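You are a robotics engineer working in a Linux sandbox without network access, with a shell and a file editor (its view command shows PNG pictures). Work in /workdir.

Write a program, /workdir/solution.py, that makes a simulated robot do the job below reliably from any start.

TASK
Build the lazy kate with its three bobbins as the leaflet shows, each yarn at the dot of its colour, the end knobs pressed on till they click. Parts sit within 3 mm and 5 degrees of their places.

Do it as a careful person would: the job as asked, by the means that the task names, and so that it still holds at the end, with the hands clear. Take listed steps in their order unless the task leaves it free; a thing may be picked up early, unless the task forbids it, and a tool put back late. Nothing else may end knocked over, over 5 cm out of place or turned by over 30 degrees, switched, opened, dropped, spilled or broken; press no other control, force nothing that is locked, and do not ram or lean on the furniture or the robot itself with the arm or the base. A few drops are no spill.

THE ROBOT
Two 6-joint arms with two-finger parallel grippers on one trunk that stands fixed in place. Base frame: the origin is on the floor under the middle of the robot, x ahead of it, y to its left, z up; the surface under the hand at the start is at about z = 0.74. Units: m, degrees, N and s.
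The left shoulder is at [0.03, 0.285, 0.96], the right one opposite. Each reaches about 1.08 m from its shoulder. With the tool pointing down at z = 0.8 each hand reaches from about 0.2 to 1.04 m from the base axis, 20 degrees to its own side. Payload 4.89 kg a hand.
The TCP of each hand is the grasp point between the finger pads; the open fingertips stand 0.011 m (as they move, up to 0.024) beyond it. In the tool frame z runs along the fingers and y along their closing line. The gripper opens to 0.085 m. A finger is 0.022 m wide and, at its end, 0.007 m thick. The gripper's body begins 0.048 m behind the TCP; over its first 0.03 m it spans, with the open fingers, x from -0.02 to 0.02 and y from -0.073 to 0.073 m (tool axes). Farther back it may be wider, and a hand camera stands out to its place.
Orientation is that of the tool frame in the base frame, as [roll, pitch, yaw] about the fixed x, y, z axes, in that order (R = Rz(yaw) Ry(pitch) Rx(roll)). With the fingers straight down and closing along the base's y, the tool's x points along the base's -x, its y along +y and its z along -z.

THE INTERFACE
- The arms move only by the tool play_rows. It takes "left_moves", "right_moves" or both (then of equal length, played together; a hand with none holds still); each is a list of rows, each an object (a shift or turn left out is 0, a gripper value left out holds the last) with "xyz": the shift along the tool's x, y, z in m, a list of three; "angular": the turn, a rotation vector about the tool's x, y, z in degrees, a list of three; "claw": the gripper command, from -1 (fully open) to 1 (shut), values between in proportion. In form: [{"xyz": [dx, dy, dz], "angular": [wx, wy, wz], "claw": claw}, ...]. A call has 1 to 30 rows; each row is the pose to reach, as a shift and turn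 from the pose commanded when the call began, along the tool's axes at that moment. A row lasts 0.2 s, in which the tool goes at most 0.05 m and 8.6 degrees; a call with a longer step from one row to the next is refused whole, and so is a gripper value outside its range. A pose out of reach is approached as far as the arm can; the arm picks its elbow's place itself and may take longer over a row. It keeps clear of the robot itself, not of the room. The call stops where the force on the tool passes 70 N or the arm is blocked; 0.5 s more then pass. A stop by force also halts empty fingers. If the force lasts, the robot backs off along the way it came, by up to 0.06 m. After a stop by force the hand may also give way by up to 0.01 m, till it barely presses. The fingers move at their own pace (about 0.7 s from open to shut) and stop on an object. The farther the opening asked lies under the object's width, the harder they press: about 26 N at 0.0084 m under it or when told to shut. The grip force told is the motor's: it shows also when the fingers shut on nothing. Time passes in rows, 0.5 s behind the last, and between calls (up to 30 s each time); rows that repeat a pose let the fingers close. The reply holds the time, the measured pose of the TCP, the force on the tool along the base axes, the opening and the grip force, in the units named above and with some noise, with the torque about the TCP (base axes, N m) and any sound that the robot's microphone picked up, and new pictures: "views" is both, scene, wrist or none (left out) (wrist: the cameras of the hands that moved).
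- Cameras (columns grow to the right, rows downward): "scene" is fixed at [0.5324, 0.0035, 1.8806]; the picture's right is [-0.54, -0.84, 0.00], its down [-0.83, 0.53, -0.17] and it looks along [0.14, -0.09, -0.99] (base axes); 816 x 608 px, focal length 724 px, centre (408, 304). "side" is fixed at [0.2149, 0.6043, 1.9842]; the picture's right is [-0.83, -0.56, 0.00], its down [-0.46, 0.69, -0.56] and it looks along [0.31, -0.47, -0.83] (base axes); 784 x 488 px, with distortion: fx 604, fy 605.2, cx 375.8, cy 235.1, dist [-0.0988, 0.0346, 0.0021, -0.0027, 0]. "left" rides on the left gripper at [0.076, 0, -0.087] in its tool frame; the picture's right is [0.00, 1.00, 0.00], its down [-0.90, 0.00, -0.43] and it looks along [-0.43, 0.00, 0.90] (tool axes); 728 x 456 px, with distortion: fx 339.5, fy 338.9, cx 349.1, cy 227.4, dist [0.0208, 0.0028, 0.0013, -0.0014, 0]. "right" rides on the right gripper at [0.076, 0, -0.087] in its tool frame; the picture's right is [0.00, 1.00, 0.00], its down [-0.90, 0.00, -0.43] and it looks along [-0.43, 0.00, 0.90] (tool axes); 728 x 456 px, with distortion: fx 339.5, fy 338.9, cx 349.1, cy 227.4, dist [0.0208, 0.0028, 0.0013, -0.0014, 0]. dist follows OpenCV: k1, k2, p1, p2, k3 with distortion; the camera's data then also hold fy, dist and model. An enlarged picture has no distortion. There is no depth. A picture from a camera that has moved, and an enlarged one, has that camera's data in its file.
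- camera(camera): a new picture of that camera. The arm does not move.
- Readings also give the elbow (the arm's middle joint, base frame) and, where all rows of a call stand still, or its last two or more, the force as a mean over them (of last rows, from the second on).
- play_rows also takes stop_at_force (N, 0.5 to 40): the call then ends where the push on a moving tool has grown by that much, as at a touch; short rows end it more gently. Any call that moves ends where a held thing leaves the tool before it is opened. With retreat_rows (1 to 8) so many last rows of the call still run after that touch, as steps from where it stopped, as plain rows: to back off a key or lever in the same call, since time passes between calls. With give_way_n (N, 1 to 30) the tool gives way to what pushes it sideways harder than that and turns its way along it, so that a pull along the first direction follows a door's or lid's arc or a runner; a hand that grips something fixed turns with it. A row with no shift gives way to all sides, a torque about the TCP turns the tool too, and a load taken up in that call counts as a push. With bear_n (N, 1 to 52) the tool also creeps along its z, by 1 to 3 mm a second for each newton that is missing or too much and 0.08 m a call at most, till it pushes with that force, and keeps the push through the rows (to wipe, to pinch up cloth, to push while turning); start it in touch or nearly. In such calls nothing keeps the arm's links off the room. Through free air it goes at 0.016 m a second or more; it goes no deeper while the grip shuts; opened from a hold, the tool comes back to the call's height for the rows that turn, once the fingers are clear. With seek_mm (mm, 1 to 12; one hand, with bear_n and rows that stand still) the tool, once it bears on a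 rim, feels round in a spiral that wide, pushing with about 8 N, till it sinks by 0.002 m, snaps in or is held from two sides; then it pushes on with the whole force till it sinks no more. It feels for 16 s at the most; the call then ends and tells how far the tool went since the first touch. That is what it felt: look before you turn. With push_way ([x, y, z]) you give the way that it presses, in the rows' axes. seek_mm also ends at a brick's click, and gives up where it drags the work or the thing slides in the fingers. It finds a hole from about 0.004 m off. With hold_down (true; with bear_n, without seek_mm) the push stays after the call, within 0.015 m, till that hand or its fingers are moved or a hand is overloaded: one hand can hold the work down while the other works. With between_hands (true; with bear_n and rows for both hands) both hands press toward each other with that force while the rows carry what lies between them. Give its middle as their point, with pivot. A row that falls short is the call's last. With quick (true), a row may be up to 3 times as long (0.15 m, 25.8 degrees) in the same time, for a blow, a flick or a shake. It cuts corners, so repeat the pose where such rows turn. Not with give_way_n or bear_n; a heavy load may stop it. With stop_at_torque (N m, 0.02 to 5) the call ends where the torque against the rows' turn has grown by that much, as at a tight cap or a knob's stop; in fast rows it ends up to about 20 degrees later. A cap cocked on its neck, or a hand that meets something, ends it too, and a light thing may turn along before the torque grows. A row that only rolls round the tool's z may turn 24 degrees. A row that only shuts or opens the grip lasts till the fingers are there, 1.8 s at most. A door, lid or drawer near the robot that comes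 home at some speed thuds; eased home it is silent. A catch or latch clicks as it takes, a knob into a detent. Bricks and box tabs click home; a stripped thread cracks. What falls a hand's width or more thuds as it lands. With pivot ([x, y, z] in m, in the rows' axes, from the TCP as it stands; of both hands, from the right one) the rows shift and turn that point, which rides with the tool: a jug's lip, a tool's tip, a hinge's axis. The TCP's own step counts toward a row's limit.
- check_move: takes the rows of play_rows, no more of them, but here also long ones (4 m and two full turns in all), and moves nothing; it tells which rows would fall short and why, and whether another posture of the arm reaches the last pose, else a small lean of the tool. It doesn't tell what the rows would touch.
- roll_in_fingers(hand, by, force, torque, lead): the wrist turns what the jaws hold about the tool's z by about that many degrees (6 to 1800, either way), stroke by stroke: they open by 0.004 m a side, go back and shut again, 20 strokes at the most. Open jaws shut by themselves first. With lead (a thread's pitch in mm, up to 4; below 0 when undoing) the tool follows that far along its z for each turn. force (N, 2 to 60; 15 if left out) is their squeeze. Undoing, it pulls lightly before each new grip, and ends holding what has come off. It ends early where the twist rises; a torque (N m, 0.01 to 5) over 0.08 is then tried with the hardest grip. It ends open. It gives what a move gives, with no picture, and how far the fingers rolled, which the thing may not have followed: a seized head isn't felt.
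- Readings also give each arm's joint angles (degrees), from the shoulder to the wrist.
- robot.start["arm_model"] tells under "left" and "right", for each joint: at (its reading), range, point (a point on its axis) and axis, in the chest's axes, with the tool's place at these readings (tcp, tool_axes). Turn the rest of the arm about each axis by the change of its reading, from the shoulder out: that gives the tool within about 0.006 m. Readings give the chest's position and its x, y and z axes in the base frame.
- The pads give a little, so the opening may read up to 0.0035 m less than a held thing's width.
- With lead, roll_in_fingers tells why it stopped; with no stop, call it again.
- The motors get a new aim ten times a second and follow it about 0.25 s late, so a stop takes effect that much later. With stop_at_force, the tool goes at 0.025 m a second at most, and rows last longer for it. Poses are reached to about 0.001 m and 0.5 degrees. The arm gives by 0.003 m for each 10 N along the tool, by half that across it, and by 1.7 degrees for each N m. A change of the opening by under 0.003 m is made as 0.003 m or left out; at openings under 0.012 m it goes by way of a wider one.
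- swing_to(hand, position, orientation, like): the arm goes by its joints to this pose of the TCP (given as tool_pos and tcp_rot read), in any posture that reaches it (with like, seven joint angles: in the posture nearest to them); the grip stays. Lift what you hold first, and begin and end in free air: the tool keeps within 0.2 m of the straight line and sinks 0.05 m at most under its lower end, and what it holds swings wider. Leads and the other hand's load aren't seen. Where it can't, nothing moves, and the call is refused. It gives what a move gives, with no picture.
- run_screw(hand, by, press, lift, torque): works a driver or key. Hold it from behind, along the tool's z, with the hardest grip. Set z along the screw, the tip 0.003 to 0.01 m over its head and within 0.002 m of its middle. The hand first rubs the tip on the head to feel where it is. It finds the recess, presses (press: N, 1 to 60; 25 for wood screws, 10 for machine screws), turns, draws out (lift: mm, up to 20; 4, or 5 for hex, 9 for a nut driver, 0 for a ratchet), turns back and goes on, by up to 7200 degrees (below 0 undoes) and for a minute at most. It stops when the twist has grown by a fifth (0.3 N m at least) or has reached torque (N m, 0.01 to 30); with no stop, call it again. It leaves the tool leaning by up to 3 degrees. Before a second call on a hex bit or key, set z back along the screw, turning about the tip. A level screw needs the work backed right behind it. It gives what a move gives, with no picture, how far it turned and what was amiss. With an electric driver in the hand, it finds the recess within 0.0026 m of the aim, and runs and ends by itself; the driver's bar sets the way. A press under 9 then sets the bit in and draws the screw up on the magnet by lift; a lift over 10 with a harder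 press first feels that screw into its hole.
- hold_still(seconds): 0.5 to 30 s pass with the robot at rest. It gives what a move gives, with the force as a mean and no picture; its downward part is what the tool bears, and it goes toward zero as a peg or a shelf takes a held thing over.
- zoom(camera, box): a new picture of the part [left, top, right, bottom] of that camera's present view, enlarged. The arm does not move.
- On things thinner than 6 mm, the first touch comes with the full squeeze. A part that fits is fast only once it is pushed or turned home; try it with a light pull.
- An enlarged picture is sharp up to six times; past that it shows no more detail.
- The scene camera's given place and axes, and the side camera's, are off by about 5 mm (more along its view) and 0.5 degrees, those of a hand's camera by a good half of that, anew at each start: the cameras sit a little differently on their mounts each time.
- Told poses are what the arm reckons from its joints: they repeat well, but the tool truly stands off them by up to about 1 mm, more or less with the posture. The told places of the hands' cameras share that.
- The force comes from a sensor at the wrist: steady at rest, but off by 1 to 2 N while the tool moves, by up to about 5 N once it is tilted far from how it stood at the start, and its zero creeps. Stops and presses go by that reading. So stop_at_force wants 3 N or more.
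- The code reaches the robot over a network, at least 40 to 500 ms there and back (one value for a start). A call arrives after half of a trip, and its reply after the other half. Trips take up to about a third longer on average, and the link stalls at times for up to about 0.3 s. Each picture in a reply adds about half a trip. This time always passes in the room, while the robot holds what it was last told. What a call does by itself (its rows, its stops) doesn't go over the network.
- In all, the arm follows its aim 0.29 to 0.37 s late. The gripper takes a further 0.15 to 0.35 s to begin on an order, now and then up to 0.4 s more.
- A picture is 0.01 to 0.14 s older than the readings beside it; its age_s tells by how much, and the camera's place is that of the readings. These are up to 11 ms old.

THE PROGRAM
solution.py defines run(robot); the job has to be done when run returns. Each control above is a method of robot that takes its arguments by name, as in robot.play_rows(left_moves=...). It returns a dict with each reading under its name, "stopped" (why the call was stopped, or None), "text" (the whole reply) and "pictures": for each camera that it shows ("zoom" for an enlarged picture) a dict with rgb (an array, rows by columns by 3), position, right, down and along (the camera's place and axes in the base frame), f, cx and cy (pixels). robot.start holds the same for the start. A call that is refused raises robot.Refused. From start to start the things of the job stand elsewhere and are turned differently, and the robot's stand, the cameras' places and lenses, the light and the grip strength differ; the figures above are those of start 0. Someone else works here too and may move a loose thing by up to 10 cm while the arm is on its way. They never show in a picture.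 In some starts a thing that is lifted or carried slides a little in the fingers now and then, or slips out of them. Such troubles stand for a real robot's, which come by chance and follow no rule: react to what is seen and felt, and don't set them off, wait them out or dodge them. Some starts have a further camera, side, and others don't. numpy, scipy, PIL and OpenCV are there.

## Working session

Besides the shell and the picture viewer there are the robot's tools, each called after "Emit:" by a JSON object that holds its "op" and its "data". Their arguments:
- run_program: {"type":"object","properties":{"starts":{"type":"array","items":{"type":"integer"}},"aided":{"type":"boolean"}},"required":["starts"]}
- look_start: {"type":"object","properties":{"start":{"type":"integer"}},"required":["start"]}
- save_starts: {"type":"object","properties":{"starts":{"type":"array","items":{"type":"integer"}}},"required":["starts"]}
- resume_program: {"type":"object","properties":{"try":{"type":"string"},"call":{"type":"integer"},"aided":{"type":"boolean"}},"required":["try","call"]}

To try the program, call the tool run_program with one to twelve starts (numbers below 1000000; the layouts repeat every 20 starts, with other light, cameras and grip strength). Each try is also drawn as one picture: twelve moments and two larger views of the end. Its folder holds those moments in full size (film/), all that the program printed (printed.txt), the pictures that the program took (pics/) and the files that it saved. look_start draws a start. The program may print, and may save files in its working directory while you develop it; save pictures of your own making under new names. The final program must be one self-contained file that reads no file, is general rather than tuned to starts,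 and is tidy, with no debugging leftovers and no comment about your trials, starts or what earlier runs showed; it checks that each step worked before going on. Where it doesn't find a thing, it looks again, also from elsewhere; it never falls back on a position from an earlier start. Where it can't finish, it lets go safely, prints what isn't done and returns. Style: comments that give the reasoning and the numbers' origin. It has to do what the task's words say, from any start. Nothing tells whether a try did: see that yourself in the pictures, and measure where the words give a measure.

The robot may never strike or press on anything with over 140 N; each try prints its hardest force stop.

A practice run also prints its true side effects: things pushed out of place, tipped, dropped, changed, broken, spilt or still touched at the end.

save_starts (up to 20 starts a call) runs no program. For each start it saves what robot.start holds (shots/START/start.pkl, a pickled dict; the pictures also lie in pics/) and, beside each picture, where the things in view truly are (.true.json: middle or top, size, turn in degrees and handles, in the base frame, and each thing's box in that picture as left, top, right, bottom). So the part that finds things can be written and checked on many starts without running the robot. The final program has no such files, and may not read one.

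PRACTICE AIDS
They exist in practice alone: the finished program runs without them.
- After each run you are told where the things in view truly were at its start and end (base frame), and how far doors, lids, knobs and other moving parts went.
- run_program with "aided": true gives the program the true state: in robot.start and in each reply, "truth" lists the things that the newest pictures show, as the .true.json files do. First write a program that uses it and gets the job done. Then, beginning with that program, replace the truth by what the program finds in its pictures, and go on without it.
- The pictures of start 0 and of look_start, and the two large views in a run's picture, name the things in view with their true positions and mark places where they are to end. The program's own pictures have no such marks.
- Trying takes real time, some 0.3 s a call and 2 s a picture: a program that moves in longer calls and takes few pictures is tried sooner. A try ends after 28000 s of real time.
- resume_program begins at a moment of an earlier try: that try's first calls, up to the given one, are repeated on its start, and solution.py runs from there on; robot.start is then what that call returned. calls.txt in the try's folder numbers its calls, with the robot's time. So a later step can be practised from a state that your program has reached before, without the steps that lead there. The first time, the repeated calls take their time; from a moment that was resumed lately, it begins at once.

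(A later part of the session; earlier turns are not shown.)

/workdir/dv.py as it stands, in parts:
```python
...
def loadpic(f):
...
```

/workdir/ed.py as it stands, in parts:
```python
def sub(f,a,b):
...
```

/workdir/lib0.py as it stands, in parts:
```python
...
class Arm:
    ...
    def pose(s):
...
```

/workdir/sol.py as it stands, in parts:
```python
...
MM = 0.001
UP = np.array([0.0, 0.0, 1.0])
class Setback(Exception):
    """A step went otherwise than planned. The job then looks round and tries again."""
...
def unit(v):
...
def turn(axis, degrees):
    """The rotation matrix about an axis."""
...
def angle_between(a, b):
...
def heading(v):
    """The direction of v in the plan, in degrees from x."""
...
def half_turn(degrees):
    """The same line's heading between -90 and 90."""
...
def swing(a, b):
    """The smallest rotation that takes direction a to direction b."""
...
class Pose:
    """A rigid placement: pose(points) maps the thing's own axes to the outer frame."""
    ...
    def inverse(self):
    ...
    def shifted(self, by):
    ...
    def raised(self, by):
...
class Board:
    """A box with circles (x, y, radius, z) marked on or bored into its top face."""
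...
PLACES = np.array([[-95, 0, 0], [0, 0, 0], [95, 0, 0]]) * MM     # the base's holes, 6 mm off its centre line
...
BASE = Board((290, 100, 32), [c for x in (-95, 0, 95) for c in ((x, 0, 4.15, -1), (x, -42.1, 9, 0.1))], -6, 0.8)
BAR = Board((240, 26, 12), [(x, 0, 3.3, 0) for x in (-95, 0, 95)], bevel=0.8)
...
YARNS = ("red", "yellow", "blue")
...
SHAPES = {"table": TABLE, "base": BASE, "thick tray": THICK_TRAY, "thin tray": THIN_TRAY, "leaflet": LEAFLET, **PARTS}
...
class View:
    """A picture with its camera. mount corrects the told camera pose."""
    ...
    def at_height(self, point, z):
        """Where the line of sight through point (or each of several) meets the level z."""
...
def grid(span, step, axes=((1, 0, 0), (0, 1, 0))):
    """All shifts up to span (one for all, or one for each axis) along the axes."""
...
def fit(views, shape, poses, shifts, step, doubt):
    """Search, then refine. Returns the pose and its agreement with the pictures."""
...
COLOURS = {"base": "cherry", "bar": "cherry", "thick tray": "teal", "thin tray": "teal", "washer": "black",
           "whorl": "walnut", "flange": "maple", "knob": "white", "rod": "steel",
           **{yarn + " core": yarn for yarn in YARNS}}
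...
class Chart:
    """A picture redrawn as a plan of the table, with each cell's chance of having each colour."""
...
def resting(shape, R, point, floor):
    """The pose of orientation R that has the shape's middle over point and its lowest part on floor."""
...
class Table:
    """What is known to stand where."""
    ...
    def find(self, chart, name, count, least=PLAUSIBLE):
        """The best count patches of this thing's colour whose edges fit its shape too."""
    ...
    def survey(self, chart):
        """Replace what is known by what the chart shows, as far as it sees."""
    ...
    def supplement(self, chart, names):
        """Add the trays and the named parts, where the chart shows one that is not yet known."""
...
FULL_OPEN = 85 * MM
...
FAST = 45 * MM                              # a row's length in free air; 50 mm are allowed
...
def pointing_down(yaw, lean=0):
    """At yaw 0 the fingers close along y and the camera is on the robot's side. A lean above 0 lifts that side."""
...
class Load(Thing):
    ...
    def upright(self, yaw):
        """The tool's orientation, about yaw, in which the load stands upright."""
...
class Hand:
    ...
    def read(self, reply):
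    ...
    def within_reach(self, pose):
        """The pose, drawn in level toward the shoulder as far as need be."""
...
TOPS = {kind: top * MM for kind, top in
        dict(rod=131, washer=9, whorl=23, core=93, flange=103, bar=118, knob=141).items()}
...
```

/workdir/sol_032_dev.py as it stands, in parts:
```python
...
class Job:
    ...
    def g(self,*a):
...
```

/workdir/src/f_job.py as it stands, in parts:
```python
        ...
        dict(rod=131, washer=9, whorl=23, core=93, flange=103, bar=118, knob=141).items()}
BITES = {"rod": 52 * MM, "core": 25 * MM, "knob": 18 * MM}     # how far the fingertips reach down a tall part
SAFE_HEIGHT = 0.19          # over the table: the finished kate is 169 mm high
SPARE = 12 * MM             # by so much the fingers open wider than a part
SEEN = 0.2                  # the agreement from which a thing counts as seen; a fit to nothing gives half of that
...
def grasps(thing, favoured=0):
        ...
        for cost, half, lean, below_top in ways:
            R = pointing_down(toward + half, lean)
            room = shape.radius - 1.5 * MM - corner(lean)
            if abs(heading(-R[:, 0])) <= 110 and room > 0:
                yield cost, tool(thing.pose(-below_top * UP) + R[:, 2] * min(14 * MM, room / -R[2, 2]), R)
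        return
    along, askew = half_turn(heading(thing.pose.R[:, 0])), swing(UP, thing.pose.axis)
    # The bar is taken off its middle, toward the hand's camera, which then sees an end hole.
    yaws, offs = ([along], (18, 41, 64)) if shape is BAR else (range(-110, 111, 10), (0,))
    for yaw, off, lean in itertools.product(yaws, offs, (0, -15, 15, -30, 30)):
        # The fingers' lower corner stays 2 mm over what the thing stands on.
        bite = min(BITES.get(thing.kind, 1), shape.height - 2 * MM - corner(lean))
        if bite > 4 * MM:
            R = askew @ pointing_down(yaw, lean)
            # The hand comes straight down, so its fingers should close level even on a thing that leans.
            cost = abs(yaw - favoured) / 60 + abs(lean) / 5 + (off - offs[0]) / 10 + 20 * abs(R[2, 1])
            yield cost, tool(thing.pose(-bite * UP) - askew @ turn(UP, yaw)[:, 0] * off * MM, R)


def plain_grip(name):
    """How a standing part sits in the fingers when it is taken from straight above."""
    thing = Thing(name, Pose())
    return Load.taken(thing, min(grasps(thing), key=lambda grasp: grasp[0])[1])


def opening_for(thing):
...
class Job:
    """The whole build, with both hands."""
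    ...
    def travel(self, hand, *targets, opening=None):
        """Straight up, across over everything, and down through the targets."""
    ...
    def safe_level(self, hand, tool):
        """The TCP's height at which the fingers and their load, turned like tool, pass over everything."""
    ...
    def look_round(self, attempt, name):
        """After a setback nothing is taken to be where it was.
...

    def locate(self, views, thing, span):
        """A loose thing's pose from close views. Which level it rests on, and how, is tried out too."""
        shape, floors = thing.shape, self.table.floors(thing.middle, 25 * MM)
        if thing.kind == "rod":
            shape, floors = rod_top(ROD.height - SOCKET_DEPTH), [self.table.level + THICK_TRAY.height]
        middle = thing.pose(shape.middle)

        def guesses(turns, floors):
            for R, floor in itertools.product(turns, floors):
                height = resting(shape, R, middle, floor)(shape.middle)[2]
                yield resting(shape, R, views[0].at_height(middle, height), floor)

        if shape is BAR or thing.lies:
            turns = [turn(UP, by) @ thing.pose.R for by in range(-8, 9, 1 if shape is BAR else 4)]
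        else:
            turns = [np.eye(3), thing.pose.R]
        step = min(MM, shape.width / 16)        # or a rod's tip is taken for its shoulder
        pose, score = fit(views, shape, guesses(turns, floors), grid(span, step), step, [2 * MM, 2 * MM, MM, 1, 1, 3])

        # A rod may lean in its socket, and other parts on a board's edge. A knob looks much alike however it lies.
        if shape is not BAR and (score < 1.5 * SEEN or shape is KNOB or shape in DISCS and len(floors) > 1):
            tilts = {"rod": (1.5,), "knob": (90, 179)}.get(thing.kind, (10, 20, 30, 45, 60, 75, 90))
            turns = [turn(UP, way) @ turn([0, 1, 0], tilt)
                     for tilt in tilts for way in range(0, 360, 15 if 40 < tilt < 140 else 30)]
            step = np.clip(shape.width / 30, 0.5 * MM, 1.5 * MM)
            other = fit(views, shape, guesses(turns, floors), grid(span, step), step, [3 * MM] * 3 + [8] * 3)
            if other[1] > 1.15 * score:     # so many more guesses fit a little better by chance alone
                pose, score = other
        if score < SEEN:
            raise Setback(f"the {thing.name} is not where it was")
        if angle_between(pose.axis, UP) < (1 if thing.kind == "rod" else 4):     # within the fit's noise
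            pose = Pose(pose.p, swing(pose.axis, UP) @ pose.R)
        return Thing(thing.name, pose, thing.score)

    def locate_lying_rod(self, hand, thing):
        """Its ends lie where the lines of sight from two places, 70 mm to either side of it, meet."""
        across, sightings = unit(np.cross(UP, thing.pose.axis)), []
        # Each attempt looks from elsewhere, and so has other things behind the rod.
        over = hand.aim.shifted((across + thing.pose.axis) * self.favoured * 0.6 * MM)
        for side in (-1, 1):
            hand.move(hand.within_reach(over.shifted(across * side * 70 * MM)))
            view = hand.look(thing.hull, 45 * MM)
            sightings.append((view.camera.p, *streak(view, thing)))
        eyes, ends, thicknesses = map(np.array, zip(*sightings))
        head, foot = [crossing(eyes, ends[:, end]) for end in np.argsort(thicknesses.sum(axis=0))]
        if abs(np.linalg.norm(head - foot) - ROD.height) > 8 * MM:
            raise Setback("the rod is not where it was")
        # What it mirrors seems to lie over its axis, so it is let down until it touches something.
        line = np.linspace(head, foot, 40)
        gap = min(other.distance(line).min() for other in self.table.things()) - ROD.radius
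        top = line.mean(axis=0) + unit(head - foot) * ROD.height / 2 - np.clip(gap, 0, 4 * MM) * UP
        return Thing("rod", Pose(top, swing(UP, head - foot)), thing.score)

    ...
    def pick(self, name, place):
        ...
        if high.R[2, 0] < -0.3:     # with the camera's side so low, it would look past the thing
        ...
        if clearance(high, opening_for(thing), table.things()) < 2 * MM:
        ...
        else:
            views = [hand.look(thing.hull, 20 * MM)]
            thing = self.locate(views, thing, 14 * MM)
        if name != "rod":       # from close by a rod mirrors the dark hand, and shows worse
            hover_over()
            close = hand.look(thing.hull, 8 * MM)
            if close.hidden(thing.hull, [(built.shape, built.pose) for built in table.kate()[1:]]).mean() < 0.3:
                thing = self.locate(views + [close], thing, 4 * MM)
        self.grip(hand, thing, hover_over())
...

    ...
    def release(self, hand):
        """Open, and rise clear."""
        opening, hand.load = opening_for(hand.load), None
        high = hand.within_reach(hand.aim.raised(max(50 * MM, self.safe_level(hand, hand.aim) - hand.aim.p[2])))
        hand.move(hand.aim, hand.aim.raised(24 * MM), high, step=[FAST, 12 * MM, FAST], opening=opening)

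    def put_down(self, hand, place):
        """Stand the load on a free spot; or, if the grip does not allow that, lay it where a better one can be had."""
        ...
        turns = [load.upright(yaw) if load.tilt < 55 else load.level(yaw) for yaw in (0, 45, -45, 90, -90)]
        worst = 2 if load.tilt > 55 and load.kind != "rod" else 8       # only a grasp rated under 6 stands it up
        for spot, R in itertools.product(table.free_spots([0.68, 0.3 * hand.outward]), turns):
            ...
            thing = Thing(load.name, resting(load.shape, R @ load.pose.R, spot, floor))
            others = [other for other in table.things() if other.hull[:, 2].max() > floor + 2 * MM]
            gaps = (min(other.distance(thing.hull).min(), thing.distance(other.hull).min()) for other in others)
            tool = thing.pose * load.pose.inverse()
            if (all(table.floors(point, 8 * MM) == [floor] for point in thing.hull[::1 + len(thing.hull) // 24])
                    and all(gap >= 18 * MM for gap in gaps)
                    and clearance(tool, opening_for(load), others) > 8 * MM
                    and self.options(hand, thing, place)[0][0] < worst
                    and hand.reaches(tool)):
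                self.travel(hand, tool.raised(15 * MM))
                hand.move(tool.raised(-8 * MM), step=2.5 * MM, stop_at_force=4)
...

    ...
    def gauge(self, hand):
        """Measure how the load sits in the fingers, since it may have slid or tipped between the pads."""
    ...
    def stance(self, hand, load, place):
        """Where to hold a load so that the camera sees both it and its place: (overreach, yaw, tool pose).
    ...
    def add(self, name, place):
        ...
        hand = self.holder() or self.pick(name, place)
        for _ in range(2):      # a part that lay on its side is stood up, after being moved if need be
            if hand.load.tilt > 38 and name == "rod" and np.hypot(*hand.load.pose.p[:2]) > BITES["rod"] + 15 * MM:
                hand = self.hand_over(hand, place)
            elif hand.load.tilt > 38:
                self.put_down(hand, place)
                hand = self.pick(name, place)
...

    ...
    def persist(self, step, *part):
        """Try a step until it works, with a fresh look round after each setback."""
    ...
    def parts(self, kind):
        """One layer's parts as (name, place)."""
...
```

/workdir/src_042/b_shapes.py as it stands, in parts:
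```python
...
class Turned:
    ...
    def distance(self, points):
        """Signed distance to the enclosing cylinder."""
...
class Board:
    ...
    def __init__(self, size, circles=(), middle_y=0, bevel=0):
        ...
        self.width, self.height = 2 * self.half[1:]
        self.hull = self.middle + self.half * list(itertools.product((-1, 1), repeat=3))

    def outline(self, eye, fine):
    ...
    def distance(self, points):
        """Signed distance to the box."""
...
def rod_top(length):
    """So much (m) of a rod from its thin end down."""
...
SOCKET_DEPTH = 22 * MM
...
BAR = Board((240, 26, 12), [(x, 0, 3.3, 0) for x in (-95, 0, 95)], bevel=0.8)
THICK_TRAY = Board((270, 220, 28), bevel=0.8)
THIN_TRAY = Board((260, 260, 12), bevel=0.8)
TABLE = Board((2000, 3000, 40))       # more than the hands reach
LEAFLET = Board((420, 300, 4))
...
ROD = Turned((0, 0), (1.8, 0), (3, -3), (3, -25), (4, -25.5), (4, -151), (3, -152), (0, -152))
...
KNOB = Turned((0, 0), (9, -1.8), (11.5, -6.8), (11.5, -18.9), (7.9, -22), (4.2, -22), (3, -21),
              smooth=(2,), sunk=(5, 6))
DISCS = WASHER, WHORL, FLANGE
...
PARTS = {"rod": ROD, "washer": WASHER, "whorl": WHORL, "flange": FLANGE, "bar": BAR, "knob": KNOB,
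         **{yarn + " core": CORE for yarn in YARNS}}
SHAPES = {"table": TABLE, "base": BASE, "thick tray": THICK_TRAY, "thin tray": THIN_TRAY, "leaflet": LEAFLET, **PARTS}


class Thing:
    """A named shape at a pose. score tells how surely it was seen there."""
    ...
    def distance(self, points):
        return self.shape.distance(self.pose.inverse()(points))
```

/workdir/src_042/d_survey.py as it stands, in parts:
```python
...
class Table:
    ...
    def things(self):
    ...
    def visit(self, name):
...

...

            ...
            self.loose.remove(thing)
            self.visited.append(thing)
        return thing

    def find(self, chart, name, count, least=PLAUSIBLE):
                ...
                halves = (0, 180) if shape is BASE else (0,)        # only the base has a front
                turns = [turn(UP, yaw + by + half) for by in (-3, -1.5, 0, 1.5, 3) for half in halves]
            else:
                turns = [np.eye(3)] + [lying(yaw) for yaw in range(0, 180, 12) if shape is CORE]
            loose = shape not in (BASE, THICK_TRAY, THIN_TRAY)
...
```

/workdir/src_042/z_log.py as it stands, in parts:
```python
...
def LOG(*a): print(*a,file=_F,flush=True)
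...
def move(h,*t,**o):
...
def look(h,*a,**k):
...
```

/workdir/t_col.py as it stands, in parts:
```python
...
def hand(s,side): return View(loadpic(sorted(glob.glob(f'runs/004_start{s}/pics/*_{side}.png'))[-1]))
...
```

View /workdir/m.png

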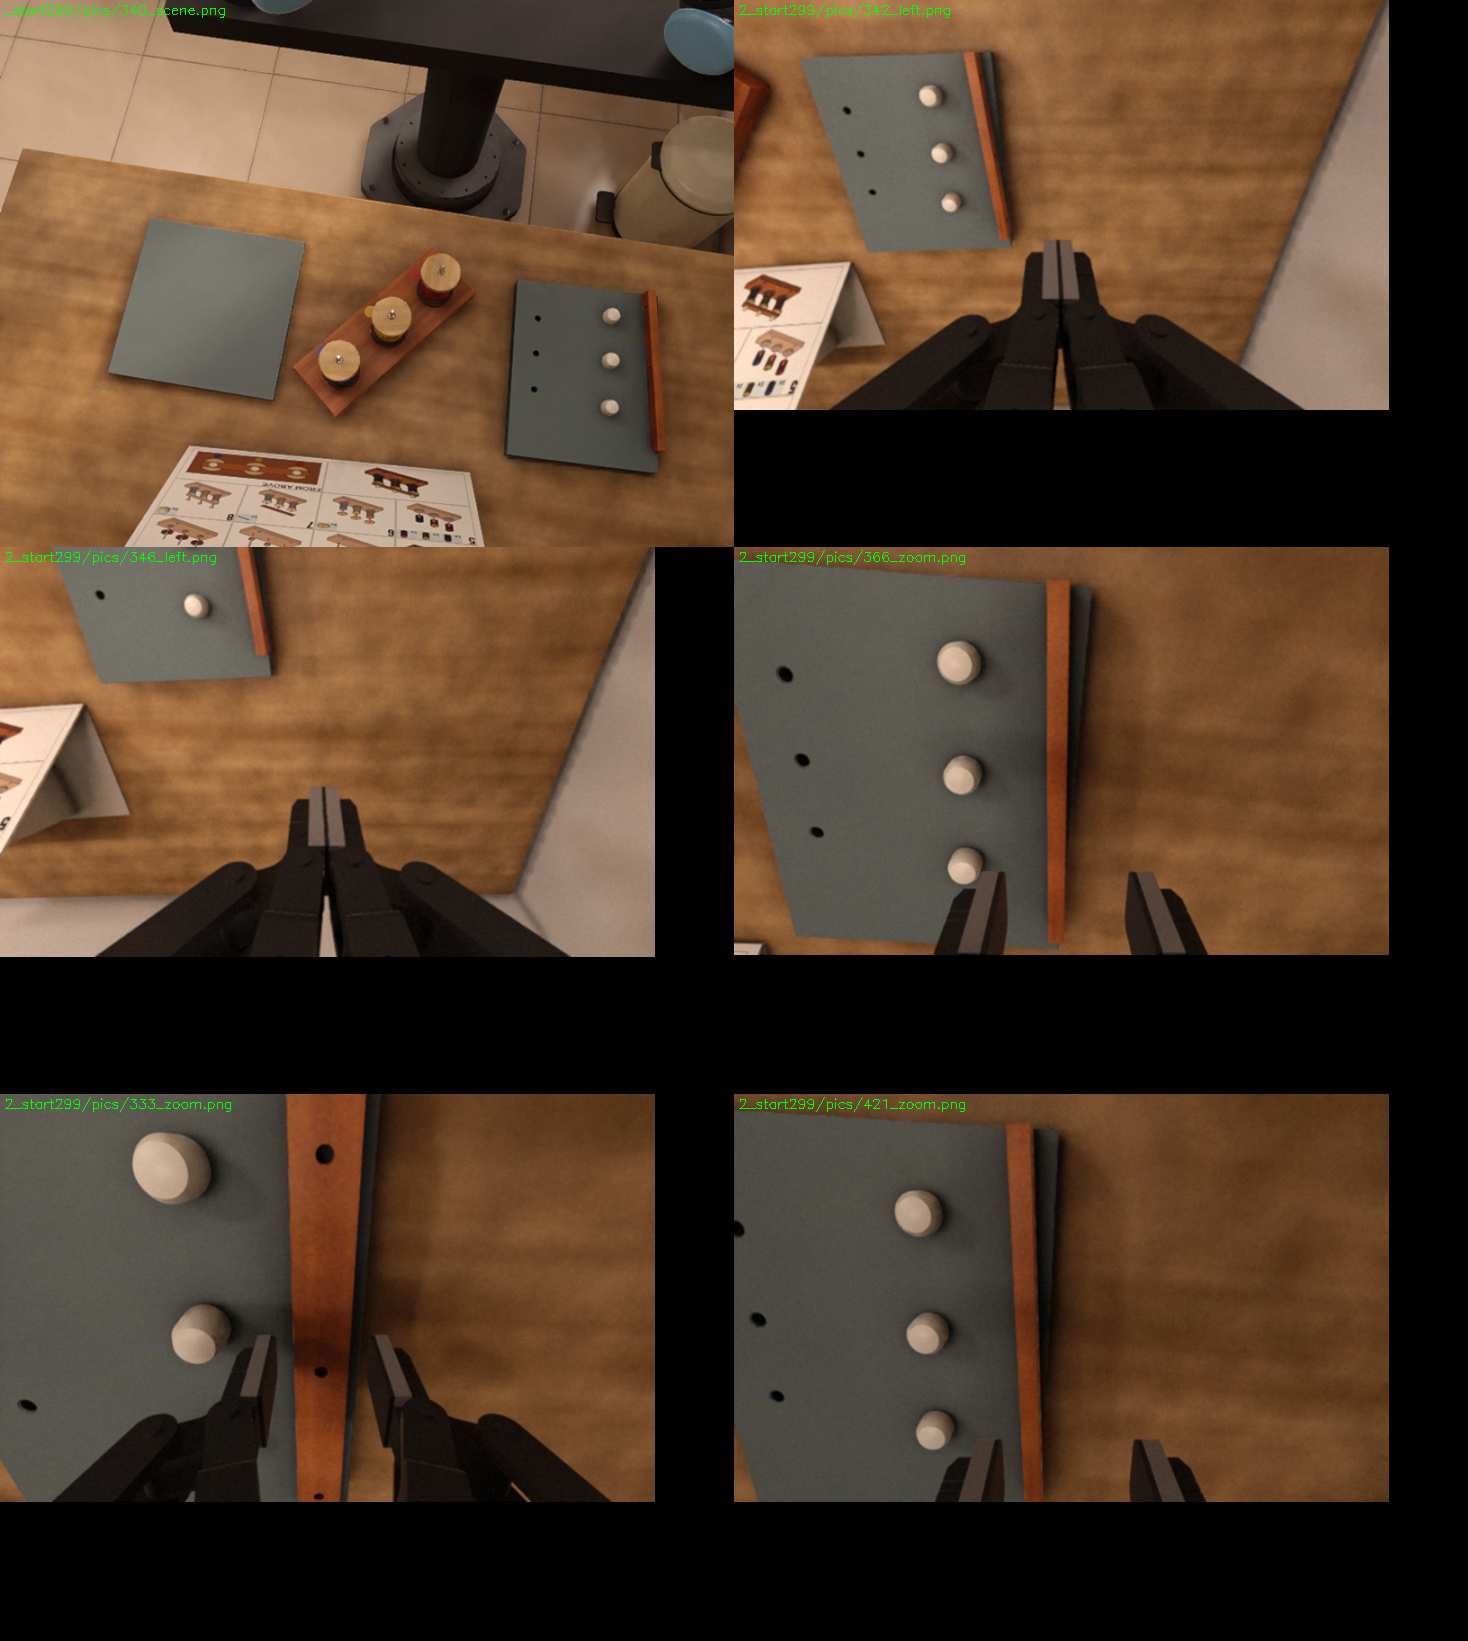

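```bash
cd /workdir && python t_s.py '03[0-3]*' 2>/dev/null | grep "'bar'" | cut -c1-220; cat > t_a.py <<'E'
from sol import *
from dv import loadpic
import time
np.set_printoptions(precision=3,suppress=True,linewidth=200)
P='runs/042_start299/pics/'
t=Table();t.base=Pose([0.6608,-0.0783,0.772],turn(UP,-39))
v=View(loadpic(P+'340_scene.png'));seen,score=fit([v],BASE,[t.base],grid(24*MM,2*MM),2*MM,[10*MM,10*MM,15*MM,0.5,0.5,1]);v.camera=t.base*seen.inverse()*v.camera
for k in list(TOPS)[:5]:
    for p in range(3): t.built[(YARNS[p]+' core' if k=='core' else k),p]=Pose(PLACES[p]+TOPS[k]*UP)
c=Chart(v);t.survey(c);print([(x.name,x.middle,round(x.score,2)) for x in t.loose+t.trays])
SHAPES['tipped bar']=T=Board((240,12,26),bevel=0.8);COLOURS['tipped bar']='cherry'
for f in (None,'342_left','346_left','344_left'):
    if f: c=Chart(View(loadpic(P+f+'.png')));t.supplement(c,[])
    for n in('bar','tipped bar'):
        r=t.find(c,n,1,0);print(f,n,[(x.middle,round(heading(x.pose.R[:,0])),round(x.score,2)) for x in r])
        if not f and r: g=r[0]
for f in ('366_zoom','421_zoom'):
    v=View(loadpic(P+f+'.png'))
    for roll in (0,30,60,90,120,150):
      for floor in (0.74,0.768):
        t0=time.process_time();poses=[]
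        for by in range(-8,9,1):
            R=turn(UP,by)@g.pose.R@turn([1,0,0],roll);h=resting(BAR,R,g.middle,floor)(BAR.middle)[2];poses.append(resting(BAR,R,v.at_height(g.middle,h),floor))
        p,s=fit([v],BAR,poses,grid(14*MM,MM),MM,[2*MM,2*MM,MM,1,1,3]);print(f,roll,floor,round(s,2),p(BAR.middle),p.axis,round(time.process_time()-t0,1))
E
python t_a.py
```

```text
('confirm', 'bar') 25 [0.34 0.4  0.43] [(0.32, '32/223'), (0.34, '32/239'), (0.36, '33/247'), (0.37, '32/238')]
('fitted', 'bar') 26 [0.54 0.57 0.59] [(0.52, '32/235'), (0.53, '32/226'), (0.55, '30/206'), (0.55, '32/239')]
('locate1', 'bar') 26 [0.74 0.77 0.78] [(0.73, '30/204'), (0.74, '32/239'), (0.75, '32/238'), (0.75, '33/251')]
('locate2', 'bar') 26 [0.64 0.69 0.72] [(0.63, '32/239'), (0.64, '32/235'), (0.65, '32/228'), (0.66, '30/204')]
('sight_base', 'bar') 2 [0.53 0.53 0.54] [(0.53, '33/256'), (0.54, '33/256')]
('sight_tip', 'bar') 117 [0.28 0.39 0.47] [(0.08, '33/256'), (0.08, '33/256'), (0.1, '33/256'), (0.1, '33/256')]
[('knob', array([0.581, 0.256, 0.779]), 0.52), ('knob', array([0.651, 0.259, 0.779]), 0.49), ('knob', array([0.721, 0.263, 0.779]), 0.48), ('thick tray', array([0.672, 0.225, 0.754]), 0.47), ('thin tray', array([ 0.661, -0.366,  0.746]), 0.58)]
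None bar [(array([0.65 , 0.34 , 0.746]), 6, 0.08)]
None tipped bar [(array([0.654, 0.322, 0.781]), 6, 0.3)]
342_left bar [(array([0.654, 0.332, 0.774]), 7, 0.1)]
342_left tipped bar [(array([0.654, 0.327, 0.781]), 6, 0.34)]
346_left bar [(array([0.731, 0.339, 0.774]), 7, 0.02)]
346_left tipped bar [(array([0.714, 0.333, 0.781]), 6, 0.08)]
344_left bar [(array([0.655, 0.344, 0.746]), 4, 0.1)]
344_left tipped bar [(array([0.655, 0.326, 0.781]), 6, 0.3)]
366_zoom 0 0.74 0.21 [0.67  0.334 0.746] [-0.004 -0.001  1.   ] 0.3
366_zoom 0 0.768 0.16 [0.654 0.333 0.774] [-0.002 -0.     1.   ] 0.3
366_zoom 30 0.74 0.25 [0.653 0.334 0.752] [ 0.051 -0.495  0.867] 0.2
366_zoom 30 0.768 0.23 [0.654 0.334 0.78 ] [ 0.053 -0.5    0.864] 0.2
366_zoom 60 0.74 0.32 [0.66  0.332 0.754] [ 0.088 -0.854  0.513] 0.2
366_zoom 60 0.768 0.35 [0.652 0.331 0.782] [ 0.091 -0.864  0.495] 0.2
366_zoom 90 0.74 0.46 [0.651 0.328 0.753] [ 0.105 -0.994  0.001] 0.2
366_zoom 90 0.768 0.64 [0.654 0.327 0.781] [ 0.103 -0.995 -0.   ] 0.2
366_zoom 120 0.74 0.42 [0.65  0.322 0.754] [ 0.091 -0.854 -0.512] 0.2
366_zoom 120 0.768 0.46 [0.656 0.322 0.782] [ 0.091 -0.86  -0.502] 0.2
366_zoom 150 0.74 0.36 [0.652 0.328 0.752] [ 0.052 -0.497 -0.866] 0.2
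366_zoom 150 0.768 0.34 [0.655 0.329 0.78 ] [ 0.054 -0.498 -0.866] 0.2
421_zoom 0 0.74 0.31 [0.674 0.321 0.746] [-0.001  0.007  1.   ] 0.2
421_zoom 0 0.768 0.24 [0.651 0.32  0.774] [0.002 0.008 1.   ] 0.2
421_zoom 30 0.74 0.29 [0.654 0.33  0.752] [ 0.052 -0.495  0.867] 0.2
421_zoom 30 0.768 0.24 [0.653 0.333 0.78 ] [ 0.051 -0.5    0.865] 0.2
421_zoom 60 0.74 0.18 [0.663 0.329 0.754] [ 0.091 -0.857  0.507] 0.2
421_zoom 60 0.768 0.3 [0.652 0.33  0.782] [ 0.091 -0.856  0.51 ] 0.2
421_zoom 90 0.74 0.42 [0.667 0.325 0.753] [ 0.104 -0.995 -0.007] 0.2
421_zoom 90 0.768 0.61 [0.653 0.327 0.781] [ 0.107 -0.994 -0.018] 0.2
421_zoom 120 0.74 0.42 [0.65  0.32  0.754] [ 0.09  -0.853 -0.515] 0.2
421_zoom 120 0.768 0.49 [0.653 0.322 0.782] [ 0.093 -0.865 -0.492] 0.2
421_zoom 150 0.74 0.32 [0.651 0.328 0.752] [ 0.037 -0.499 -0.866] 0.2
421_zoom 150 0.768 0.33 [0.653 0.328 0.78 ] [ 0.052 -0.497 -0.866] 0.2
```

```bash
cd /workdir && python - <<'E'
from ed import sub
B='b_shapes.py';D='d_survey.py';J='f_job.py'
sub(B,'''        self.hull = self.middle + self.half * list(itertools.product((-1, 1), repeat=3))
''','''        self.hull = self.middle + self.half * list(itertools.product(np.linspace(-1, 1, 9), (-1, 1), (-1, 1)))
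''')
sub(B,'''THICK_TRAY = Board''','''TIPPED_BAR = Board((240, 12, 26))     # the same, standing on a narrow side
THICK_TRAY = Board''')
sub(B,'''SHAPES = {"table": TABLE, "base": BASE, "thick tray": THICK_TRAY, "thin tray": THIN_TRAY, "leaflet": LEAFLET, **PARTS}
''','''SHAPES = {"table": TABLE, "base": BASE, "thick tray": THICK_TRAY, "thin tray": THIN_TRAY, "leaflet": LEAFLET,
          "tipped bar": TIPPED_BAR, **PARTS}
''')
sub(B,'''        return self.shape.distance(self.pose.inverse()(points))
''','''        return self.shape.distance(self.pose.inverse()(points))

    def top_up(self):
        """The same thing. But the bar, which is alike on opposite faces, is told by the face that it turns up most."""
        if self.shape is not BAR:
            return self
        roll = max(range(0, 360, 90), key=lambda roll: (self.pose.R @ turn([1, 0, 0], roll))[2, 2])
        name, R = "tipped bar" if roll % 180 else "bar", self.pose.R @ turn([1, 0, 0], roll)
        return Thing(name, Pose(self.middle - R @ SHAPES[name].middle, R), self.score)
''')
sub(D,'''            self.visited.append(thing)
        return thing
''','''            self.visited.append(thing)
        return thing and thing.top_up()
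''')
sub(D,'''                turns = [turn(UP, yaw + by + half) for by in (-3, -1.5, 0, 1.5, 3) for half in halves]
''','''                turns = [turn(UP, yaw + by + half) for by in (-3, -1.5, 0, 1.5, 3) for half in halves]
                turns += [R @ turn([1, 0, 0], 90) for R in turns if shape is BAR]
''')
sub(J,'''BITES = {"rod": 52 * MM, "core": 25 * MM, "knob": 18 * MM}     # how far the fingertips reach down a tall part
''','''BITES = {"rod": 52 * MM, "core": 25 * MM, "knob": 18 * MM, "bar": 10 * MM}     # how far the fingertips reach down it
''')
sub(J,'''    yaws, offs = ([along], (18, 41, 64)) if shape is BAR else (range(-110, 111, 10), (0,))
''','''    yaws, offs = ([along], (18, 41, 64)) if thing.kind == "bar" else (range(-110, 111, 10), (0,))
''')
sub(J,'''        if bite > 4 * MM:
            R = askew @ pointing_down(yaw, lean)
            # The hand comes straight down, so its fingers should close level even on a thing that leans.
''','''        R = askew @ pointing_down(yaw, lean)
        # The hand comes straight down, so its fingers should close level even on a thing that leans.
        if bite > 4 * MM and (thing.kind != "bar" or abs(R[2, 1]) < 0.2):
''')
sub(J,'''def plain_grip(name):
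''','''def attitudes(thing):
    """How a thing that was seen from afar may truly be turned: the likely ways, and the others."""
    if thing.kind == "bar":     # it may have fallen on a narrow side, against something or across it
        likely = [turn(UP, heading(thing.pose.R[:, 0]) + by) for by in range(-8, 9)]
        return likely, [R @ turn([0, 1, 0], pitch) @ turn([1, 0, 0], roll)
                        for R in likely[::2] for pitch in range(-10, 11, 5) for roll in range(0, 180, 30)]
    likely = [turn(UP, by) @ thing.pose.R for by in range(-8, 9, 4)] if thing.lies else [np.eye(3), thing.pose.R]
    # A rod may lean in its socket, a knob may lie or be upside down, and the rest may lean on a board's edge.
    tilts = {"rod": (1.5,), "knob": (90, 179)}.get(thing.kind, (10, 20, 30, 45, 60, 75, 90))
    return likely, [turn(UP, way) @ turn([0, 1, 0], tilt)
                    for tilt in tilts for way in range(0, 360, 15 if 40 < tilt < 140 else 30)]


def plain_grip(name):
''')
old=open('src/f_job.py').read()
a=old.index('    def locate(self, views');b=old.index('    def locate_lying_rod')
new='''    def locate(self, views, thing, span):
        """A loose thing's pose from close views. Which level it rests on, and how, is tried out too."""
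        name, middle = "bar" if thing.kind == "bar" else thing.name, thing.middle
        shape, floors = SHAPES[name], self.table.floors(middle, 25 * MM)
        if name == "rod":
            shape, floors = rod_top(ROD.height - SOCKET_DEPTH), [self.table.level + THICK_TRAY.height]
            middle = thing.pose(shape.middle)

        def guesses(turns):
            for R, floor in itertools.product(turns, floors):
                height = resting(shape, R, middle, floor)(shape.middle)[2]
                yield resting(shape, R, views[0].at_height(middle, height), floor)

        likely, others = attitudes(thing)
        step = min(MM, shape.width / 16)        # or a rod's tip is taken for its shoulder
        pose, score = fit(views, shape, guesses(likely), grid(span, step), step, [2 * MM, 2 * MM, MM, 1, 1, 3])

        # The bar's straight edges half fit any attitude, as do a knob and a disc that is near a board's edge.
        sure = 0.55 if shape is BAR else 1 if shape is KNOB or shape in DISCS and len(floors) > 1 else 1.5 * SEEN
        if score < sure:
            step = np.clip(shape.width / 30, 0.5 * MM, 1.5 * MM)
            other = fit(views, shape, guesses(others), grid(span, step), step, [3 * MM] * 3 + [8] * 3)
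            if other[1] > 1.15 * score:     # so many more guesses fit a little better by chance alone
                pose, score = other
        if score < SEEN:
            raise Setback(f"the {name} is not where it was")
        found = Thing(name, pose, thing.score).top_up()
        if angle_between(found.pose.axis, UP) < (1 if name == "rod" else 4):     # within the fit's noise
            found = Thing(found.name, Pose(found.pose.p, swing(found.pose.axis, UP) @ found.pose.R), found.score)
        return found

'''
open('src/f_job.py','w').write(old[:a]+new+old[b:])
sub(J,'''        """Open, and rise clear."""
        opening, hand.load = opening_for(hand.load), None
        high = hand.within_reach(hand.aim.raised(max(50 * MM, self.safe_level(hand, hand.aim) - hand.aim.p[2])))
        hand.move(hand.aim, hand.aim.raised(24 * MM), high, step=[FAST, 12 * MM, FAST], opening=opening)
''','''        """Open, and rise clear. A finger that the bar leans on is first drawn out from under it."""
        load, hand.load = hand.load, None
        clear = hand.aim.shifted(24 * MM * (-hand.aim.axis if load.shape is TIPPED_BAR else UP))
        high = hand.within_reach(clear.raised(max(26 * MM, self.safe_level(hand, clear) - clear.p[2])))
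        hand.move(hand.aim, clear, high, step=[FAST, 12 * MM, FAST], opening=opening_for(load))
''')
sub(J,'''        worst = 2 if''','''        if load.shape is TIPPED_BAR:        # 12 mm wide and 26 high, it falls flat from a lean of 25 degrees on
            turns = [R @ turn([1, 0, 0], lean) for R in turns for lean in (35, -35)]
        worst = 2 if''')
sub(J,'''            others = [other for other in table.things() if other.hull[:, 2].max() > floor + 2 * MM]
            gaps = (min(other.distance(thing.hull).min(), thing.distance(other.hull).min()) for other in others)
            tool = thing.pose * load.pose.inverse()
''','''            tool = thing.pose * load.pose.inverse()
            if load.shape is TIPPED_BAR:
                fallen = spot + 12 * MM * unit(thing.pose.axis * [1, 1, 0])
                thing = Thing("bar", resting(BAR, turn(UP, heading(thing.pose.R[:, 0])), fallen, floor))
            others = [other for other in table.things() if other.hull[:, 2].max() > floor + 2 * MM]
            gaps = (min(other.distance(thing.hull).min(), thing.distance(other.hull).min()) for other in others)
''')
sub(J,'''            elif hand.load.tilt > 38:
''','''            elif hand.load.tilt > 38 or hand.load.shape is TIPPED_BAR:
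''')
sub(J,'''        for _ in range(2):      # a part that lay on its side is stood up, after being moved if need be
''','''        for _ in range(2):      # a part that lay on its side is set right, after being moved if need be
''')
E
python build.py; cat > x10.py <<'E'
class _Dropped(Exception): pass
def _resume_build(self):
    self.persist(self.prepare)
    for k in list(TOPS)[:5]:
        for name,place in self.parts(k): self.table.built[name,place]=Pose(PLACES[place]+TOPS[k]*UP)
    rng=np.random.default_rng(SEED);home=[]
    tray=[t for t in self.table.trays if t.shape is THICK_TRAY][0]
    out=tray.pose.R[:,1]*np.sign(tray.pose.R[:,1]@(tray.middle-self.table.base.p))
    real=Job.insert
    def insert(self,hand,place):
        _,yaw,waiting=self.stance(hand,hand.load,place)
        self.travel(hand,hand.within_reach(waiting.raised(0.05)));self.gauge(hand)
        if hand is not self.left:
            self.put_down(hand,place);raise _Dropped()
        off,h,roll,pitch,yw=rng.uniform(-8,22),rng.uniform(30,110),rng.uniform(-40,40),rng.uniform(-8,8),rng.uniform(-7,7)
        R=hand.load.upright(half_turn(heading(tray.pose.R[:,0]))+yw)@turn([0,1,0],pitch)@turn([1,0,0],roll)
        p=tray.pose.p+out*(95+off)*MM+h*MM*UP
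        tool=Pose(p-R@hand.load.middle,R);self.travel(hand,tool);hand.load=None
        hand.move(hand.aim,hand.aim.raised(0.06),opening=FULL_OPEN)
        LOG('!! DROP',np.round([off,h,roll,pitch,yw]));raise _Dropped()
    Job.insert=insert
    for k in range(N+1):
        if k==N: Job.insert=real
        self.aimed_at=None
        try:
            self.look_round(1,'bar');self.persist(self.add,'bar',1)
        except _Dropped: pass
Job.build=_resume_build
FAVOURED_YAWS=(0,0,30,-30,0)
SEED,N=1,6
E
python build.py src/z_log.py x10.py
```

```text
(no output)
```

Emit:
{"op": "resume_program", "data": {"try": "042_start299", "call": 296}}

```text
start 299: the program ran to its end; ended at 946 s after 124 calls; force stops 0; side effects: none; picture: runs/043_start299/film.png
truly, at the start (base frame, m): lazy kate base middle [0.657, -0.083, 0.756], turned -39.0 degrees; steel rod middle [0.601, 0.147, 0.822], turned -88.0 degrees; brake washer middle [0.614, 0.199, 0.772], turned -88.0 degrees; grooved whorl middle [0.573, -0.278, 0.759], turned -90.0 degrees; wound core middle [0.747, -0.365, 0.787], turned -90.0 degrees; bobbin flange middle [0.676, -0.285, 0.757], turned -163.0 degrees; steel rod middle [0.656, 0.149, 0.822], turned -88.0 degrees; brake washer middle [0.684, 0.202, 0.772], turned -88.0 degrees; grooved whorl middle [0.573, -0.365, 0.759], turned -90.0 degrees; wound core middle [0.781, -0.484, 0.787], turned 138.0 degrees; bobbin flange middle [0.66, -0.365, 0.757], turned -90.0 degrees; steel rod middle [0.711, 0.152, 0.822], turned -88.0 degrees; brake washer middle [0.754, 0.204, 0.772], turned -88.0 degrees; grooved whorl middle [0.523, -0.466, 0.757], turned 144.0 degrees; wound core middle [0.747, -0.278, 0.787], turned -90.0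 degrees; bobbin flange middle [0.66, -0.452, 0.757], turned -90.0 degrees
truly, at the end (base frame, m): lazy kate base middle [0.657, -0.083, 0.756], turned -39.0 degrees; steel rod middle [0.661, -0.077, 0.827], turned -87.0 degrees; brake washer middle [0.66, -0.078, 0.777], turned -86.0 degrees; grooved whorl middle [0.661, -0.078, 0.789], turned -90.0 degrees; wound core middle [0.587, -0.017, 0.831], turned -90.0 degrees; bobbin flange middle [0.586, -0.017, 0.871], turned 177.0 degrees; steel rod middle [0.734, -0.138, 0.827], turned -88.0 degrees; brake washer middle [0.734, -0.138, 0.777], turned -90.0 degrees; grooved whorl middle [0.587, -0.018, 0.789], turned -90.0 degrees; wound core middle [0.661, -0.077, 0.831], turned 138.0 degrees; bobbin flange middle [0.661, -0.077, 0.871], turned -75.0 degrees; steel rod middle [0.587, -0.018, 0.827], turned -88.0 degrees; brake washer middle [0.587, -0.018, 0.777], turned -84.0 degrees; grooved whorl middle [0.734, -0.138, 0.789], turned 115.0 degrees; wound core middle [0.734, -0.138, 0.831], turned -90.0 degrees; bobbin flange middle [0.734, -0.138, 0.871], turned -90.0 degrees
Setback: the fingers did not close on the tipped bar
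Setback: the fingers did not close on the tipped bar
Setback: the fingers did not close on the tipped bar
Setback: the fingers did not close on the tipped bar
Setback: the fingers did not close on the tipped bar
Giving up: 5 attempts failed
Not done: bar at the yellow dot, knob at the red dot, knob at the yellow dot, knob at the blue dot, click at the red dot, click at the yellow dot, click at the blue dot
```

```bash
cd /workdir; sed -n '/== add/,$p' runs/043_start299/log.txt | cut -c1-200 | head -32; ls runs/043_start299/pics | grep png | head -24 | tr '\n' ' '
```

```text
== add ['bar', 1]
    options left yaw 7 lean 0 rating 0.1 gap 23.5
    options right yaw 7 lean 15 rating 3.1 gap 23.6
    options left yaw 7 lean 0 rating 0.1 gap 23.5
   l 704.1 fly [0.6321 0.3205 0.9533] e [ 0.4 -0.5  0.4] [-0.1  0.1 -0.2] F [-0.8, 1.2, -1.0] w 0.0239 {'opening': np.float64(0.024)} 
    look pick call 39
    fit locate 0.20 [0.6692 0.3306 0.7517] d [6.3 5.9 0.1] lean [ 0. -0.] n34 0.8s
    fit locate 0.66 [0.654  0.3163 0.7902] d [ 3.3 -0.3  9.6] lean [  6.6 -56.9] n540 10.9s
    locate tipped bar [0.6533 0.3223 0.7901] axis [0.09 0.02 1.  ]
    options left yaw 7 lean 5 rating 0.3 gap 1000.0
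   l 718.7 hover_over [0.638  0.3208 0.851 ] e [0.6 0.4 0.4] [ 0.2  0.1 -0. ] F [-0.7, 1.5, -0.7] w 0.0239  
    look pick call 42
    fit locate 0.19 [0.6667 0.3302 0.7514] d [-4.2  5.1 -0.3] lean [0.5 0. ] n34 0.5s
    fit locate 0.66 [0.6516 0.3161 0.7906] d [-6.2 -0.9  9.9] lean [  6.6 -56.9] n540 4.5s
    locate tipped bar [0.6518 0.3221 0.7905] axis [-0. -0.  1.]
    options left yaw 7 lean 0 rating 0.1 gap 1000.0
   l 726.1 hover_over [0.6339 0.32   0.8392] e [0.1 0.2 0.4] [-0.1  0.1  0. ] F [-0.9, 1.2, -0.9] w 0.0239  
   l 728.1 grip [0.6339 0.32   0.8175] e [0.4 0.2 0.3] [-0.1  0.1 -0.1] F [-0.9, 1.0, -0.3] w 0.0239 {'stop_at_force': 8} 
   l 730.0 grip [0.6341 0.3201 0.8176] e [0.2 0.1 0.4] [-0.1  0.1 -0. ] F [-1.0, 1.2, -0.6] w 0.0 {'opening': 0} 
   l 731.8 grip [0.6342 0.3201 0.8178] e [0.1 0.1 0.2] [-0.  0. -0.] F [-1.0, 1.3, -0.7] w 0.0239 {'opening': np.float64(0.024)} 
!! pick the fingers did not close on the tipped bar
!! add the fingers did not close on the tipped bar
   l 736.3 fly [0.33 0.55 1.12] e [-1.3 -1.8 -0.8] [ 0.2 -0.3  0.3] F [-0.9, 1.1, -1.0] w 0.0239 {'opening': None} 
    look_round base [ 0.656 -0.082  0.756] 1.00 | rod [ 0.586 -0.018  0.827] 1.00 | rod [ 0.66  -0.078  0.827] 1.00 | rod [ 0.734 -0.137  0.827] 1.00 | washer [ 0.586 -0.018  0.776] 1.00 | washer [ 0.
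== add ['bar', 1]
    options left yaw 7 lean 0 rating 0.1 gap 23.5
    options right yaw 7 lean 15 rating 3.1 gap 23.7
    options left yaw 7 lean 0 rating 0.1 gap 23.5
   l 742.9 fly [0.6323 0.3206 0.9533] e [-0.8 -0.2 -0.3] [-0.  -0.   0.1] F [-0.6, 1.2, -1.3] w 0.0239 {'opening': np.float64(0.024)} 
    look pick call 52
    fit locate 0.20 [0.6502 0.329  0.7516] d [-13.    4.1  -0. ] lean [0.2 0. ] n34 0.8s
    fit locate 0.65 [0.6541 0.3167 0.7908] d [ 3.3  0.  10.2] lean [  6.7 -56.9] n540 11.4s
341_scene.png 342_left.png 343_right.png 345_scene.png 347_left.png 349_left.png 351_left.png 353_left.png 356_right.png 358_zoom.png 361_zoom.png 363_zoom.png 365_zoom.png 367_zoom.png 370_zoom.png 372_zoom.png 374_zoom.png 376_zoom.png 379_zoom.png 381_scene.png 382_scene.png 385_zoom.png 388_zoom.png 396_scene.png 
```

```bash
cd /workdir && python - <<'E'
from ed import sub
J='f_job.py'
sub(J,'''    if thing.kind == "bar":     # it may have fallen on a narrow side, against something or across it
        likely = [turn(UP, heading(thing.pose.R[:, 0]) + by) for by in range(-8, 9)]
        return likely, [R @ turn([0, 1, 0], pitch) @ turn([1, 0, 0], roll)
                        for R in likely[::2] for pitch in range(-10, 11, 5) for roll in range(0, 180, 30)]
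''','''    if thing.kind == "bar":     # it rests on a broad or a narrow side, or else against or across something
        def turns(*ranges):
            return [turn(UP, heading(thing.pose.R[:, 0]) + yaw) @ turn([0, 1, 0], pitch) @ turn([1, 0, 0], roll)
                    for yaw, pitch, roll in itertools.product(*ranges)]

        return turns(range(-8, 9), [0], [0, 90]), turns(range(-6, 7, 2), range(-10, 11, 5), range(0, 180, 30))
''')
sub(J,'''            views = [hand.look(thing.hull, 20 * MM)]
            thing = self.locate(views, thing, 14 * MM)
''','''            views = [hand.look(thing.hull, 20 * MM)]
            if name == "bar":       # a view along it tells little of its height, so one from the side is added
                across = high.R[:, 1] * np.sign(high.R[:, 1] @ (hand.shoulder * [1, 0, 1] - high.p))
                hand.move(hand.within_reach(high.shifted(70 * MM * across)))
                views.append(hand.look(thing.hull, 20 * MM))
            thing = self.locate(views, thing, 14 * MM)
''')
E
python build.py src/z_log.py x10.py
```

```text
(no output)
```

Emit:
{"op": "resume_program", "data": {"try": "042_start299", "call": 296}}

```text
start 299: the program ran to its end; ended at 1002 s after 172 calls; force stops 0; side effects: none; picture: runs/044_start299/film.png
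truly, at the start (base frame, m): lazy kate base middle [0.657, -0.083, 0.756], turned -39.0 degrees; steel rod middle [0.601, 0.147, 0.822], turned -88.0 degrees; brake washer middle [0.614, 0.199, 0.772], turned -88.0 degrees; grooved whorl middle [0.573, -0.278, 0.759], turned -90.0 degrees; wound core middle [0.747, -0.365, 0.787], turned -90.0 degrees; bobbin flange middle [0.676, -0.285, 0.757], turned -163.0 degrees; steel rod middle [0.656, 0.149, 0.822], turned -88.0 degrees; brake washer middle [0.684, 0.202, 0.772], turned -88.0 degrees; grooved whorl middle [0.573, -0.365, 0.759], turned -90.0 degrees; wound core middle [0.781, -0.484, 0.787], turned 138.0 degrees; bobbin flange middle [0.66, -0.365, 0.757], turned -90.0 degrees; steel rod middle [0.711, 0.152, 0.822], turned -88.0 degrees; brake washer middle [0.754, 0.204, 0.772], turned -88.0 degrees; grooved whorl middle [0.523, -0.466, 0.757], turned 144.0 degrees; wound core middle [0.747, -0.278, 0.787], turned -90.0 degrees; bobbin flange middle [0.66, -0.452, 0.757], turned -90.0 degrees
truly, at the end (base frame, m): lazy kate base middle [0.657, -0.083, 0.756], turned -39.0 degrees; steel rod middle [0.661, -0.077, 0.827], turned -87.0 degrees; grooved whorl middle [0.661, -0.078, 0.789], turned -90.0 degrees; wound core middle [0.587, -0.017, 0.831], turned -90.0 degrees; bobbin flange middle [0.586, -0.017, 0.871], turned 177.0 degrees; steel rod middle [0.734, -0.138, 0.827], turned -88.0 degrees; grooved whorl middle [0.587, -0.018, 0.789], turned -90.0 degrees; wound core middle [0.661, -0.077, 0.831], turned 138.0 degrees; bobbin flange middle [0.661, -0.077, 0.871], turned -75.0 degrees; steel rod middle [0.587, -0.018, 0.827], turned -88.0 degrees; grooved whorl middle [0.734, -0.138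, 0.789], turned 115.0 degrees; wound core middle [0.734, -0.138, 0.831], turned -90.0 degrees; bobbin flange middle [0.734, -0.138, 0.871], turned -90.0 degrees; top rail middle [0.663, 0.378, 0.746], turned 4.0 degrees; end knob middle [0.582, 0.257, 0.779], turned -88.0 degrees; end knob middle [0.652, 0.259, 0.779], turned -88.0 degrees
Setback: the base is not where it was
Setback: the base is not where it was
Setback: the base is not where it was
Setback: the base is not where it was
Setback: the fingers met something on their way to the bar
Setback: the fingers met something on their way to the bar
Setback: the fingers met something on their way to the bar
Setback: the fingers met something on their way to the bar
Setback: the fingers met something on their way to the bar
Giving up: 5 attempts failed
Not done: bar at the yellow dot, knob at the red dot, knob at the yellow dot, knob at the blue dot, click at the red dot, click at the yellow dot, click at the blue dot
```

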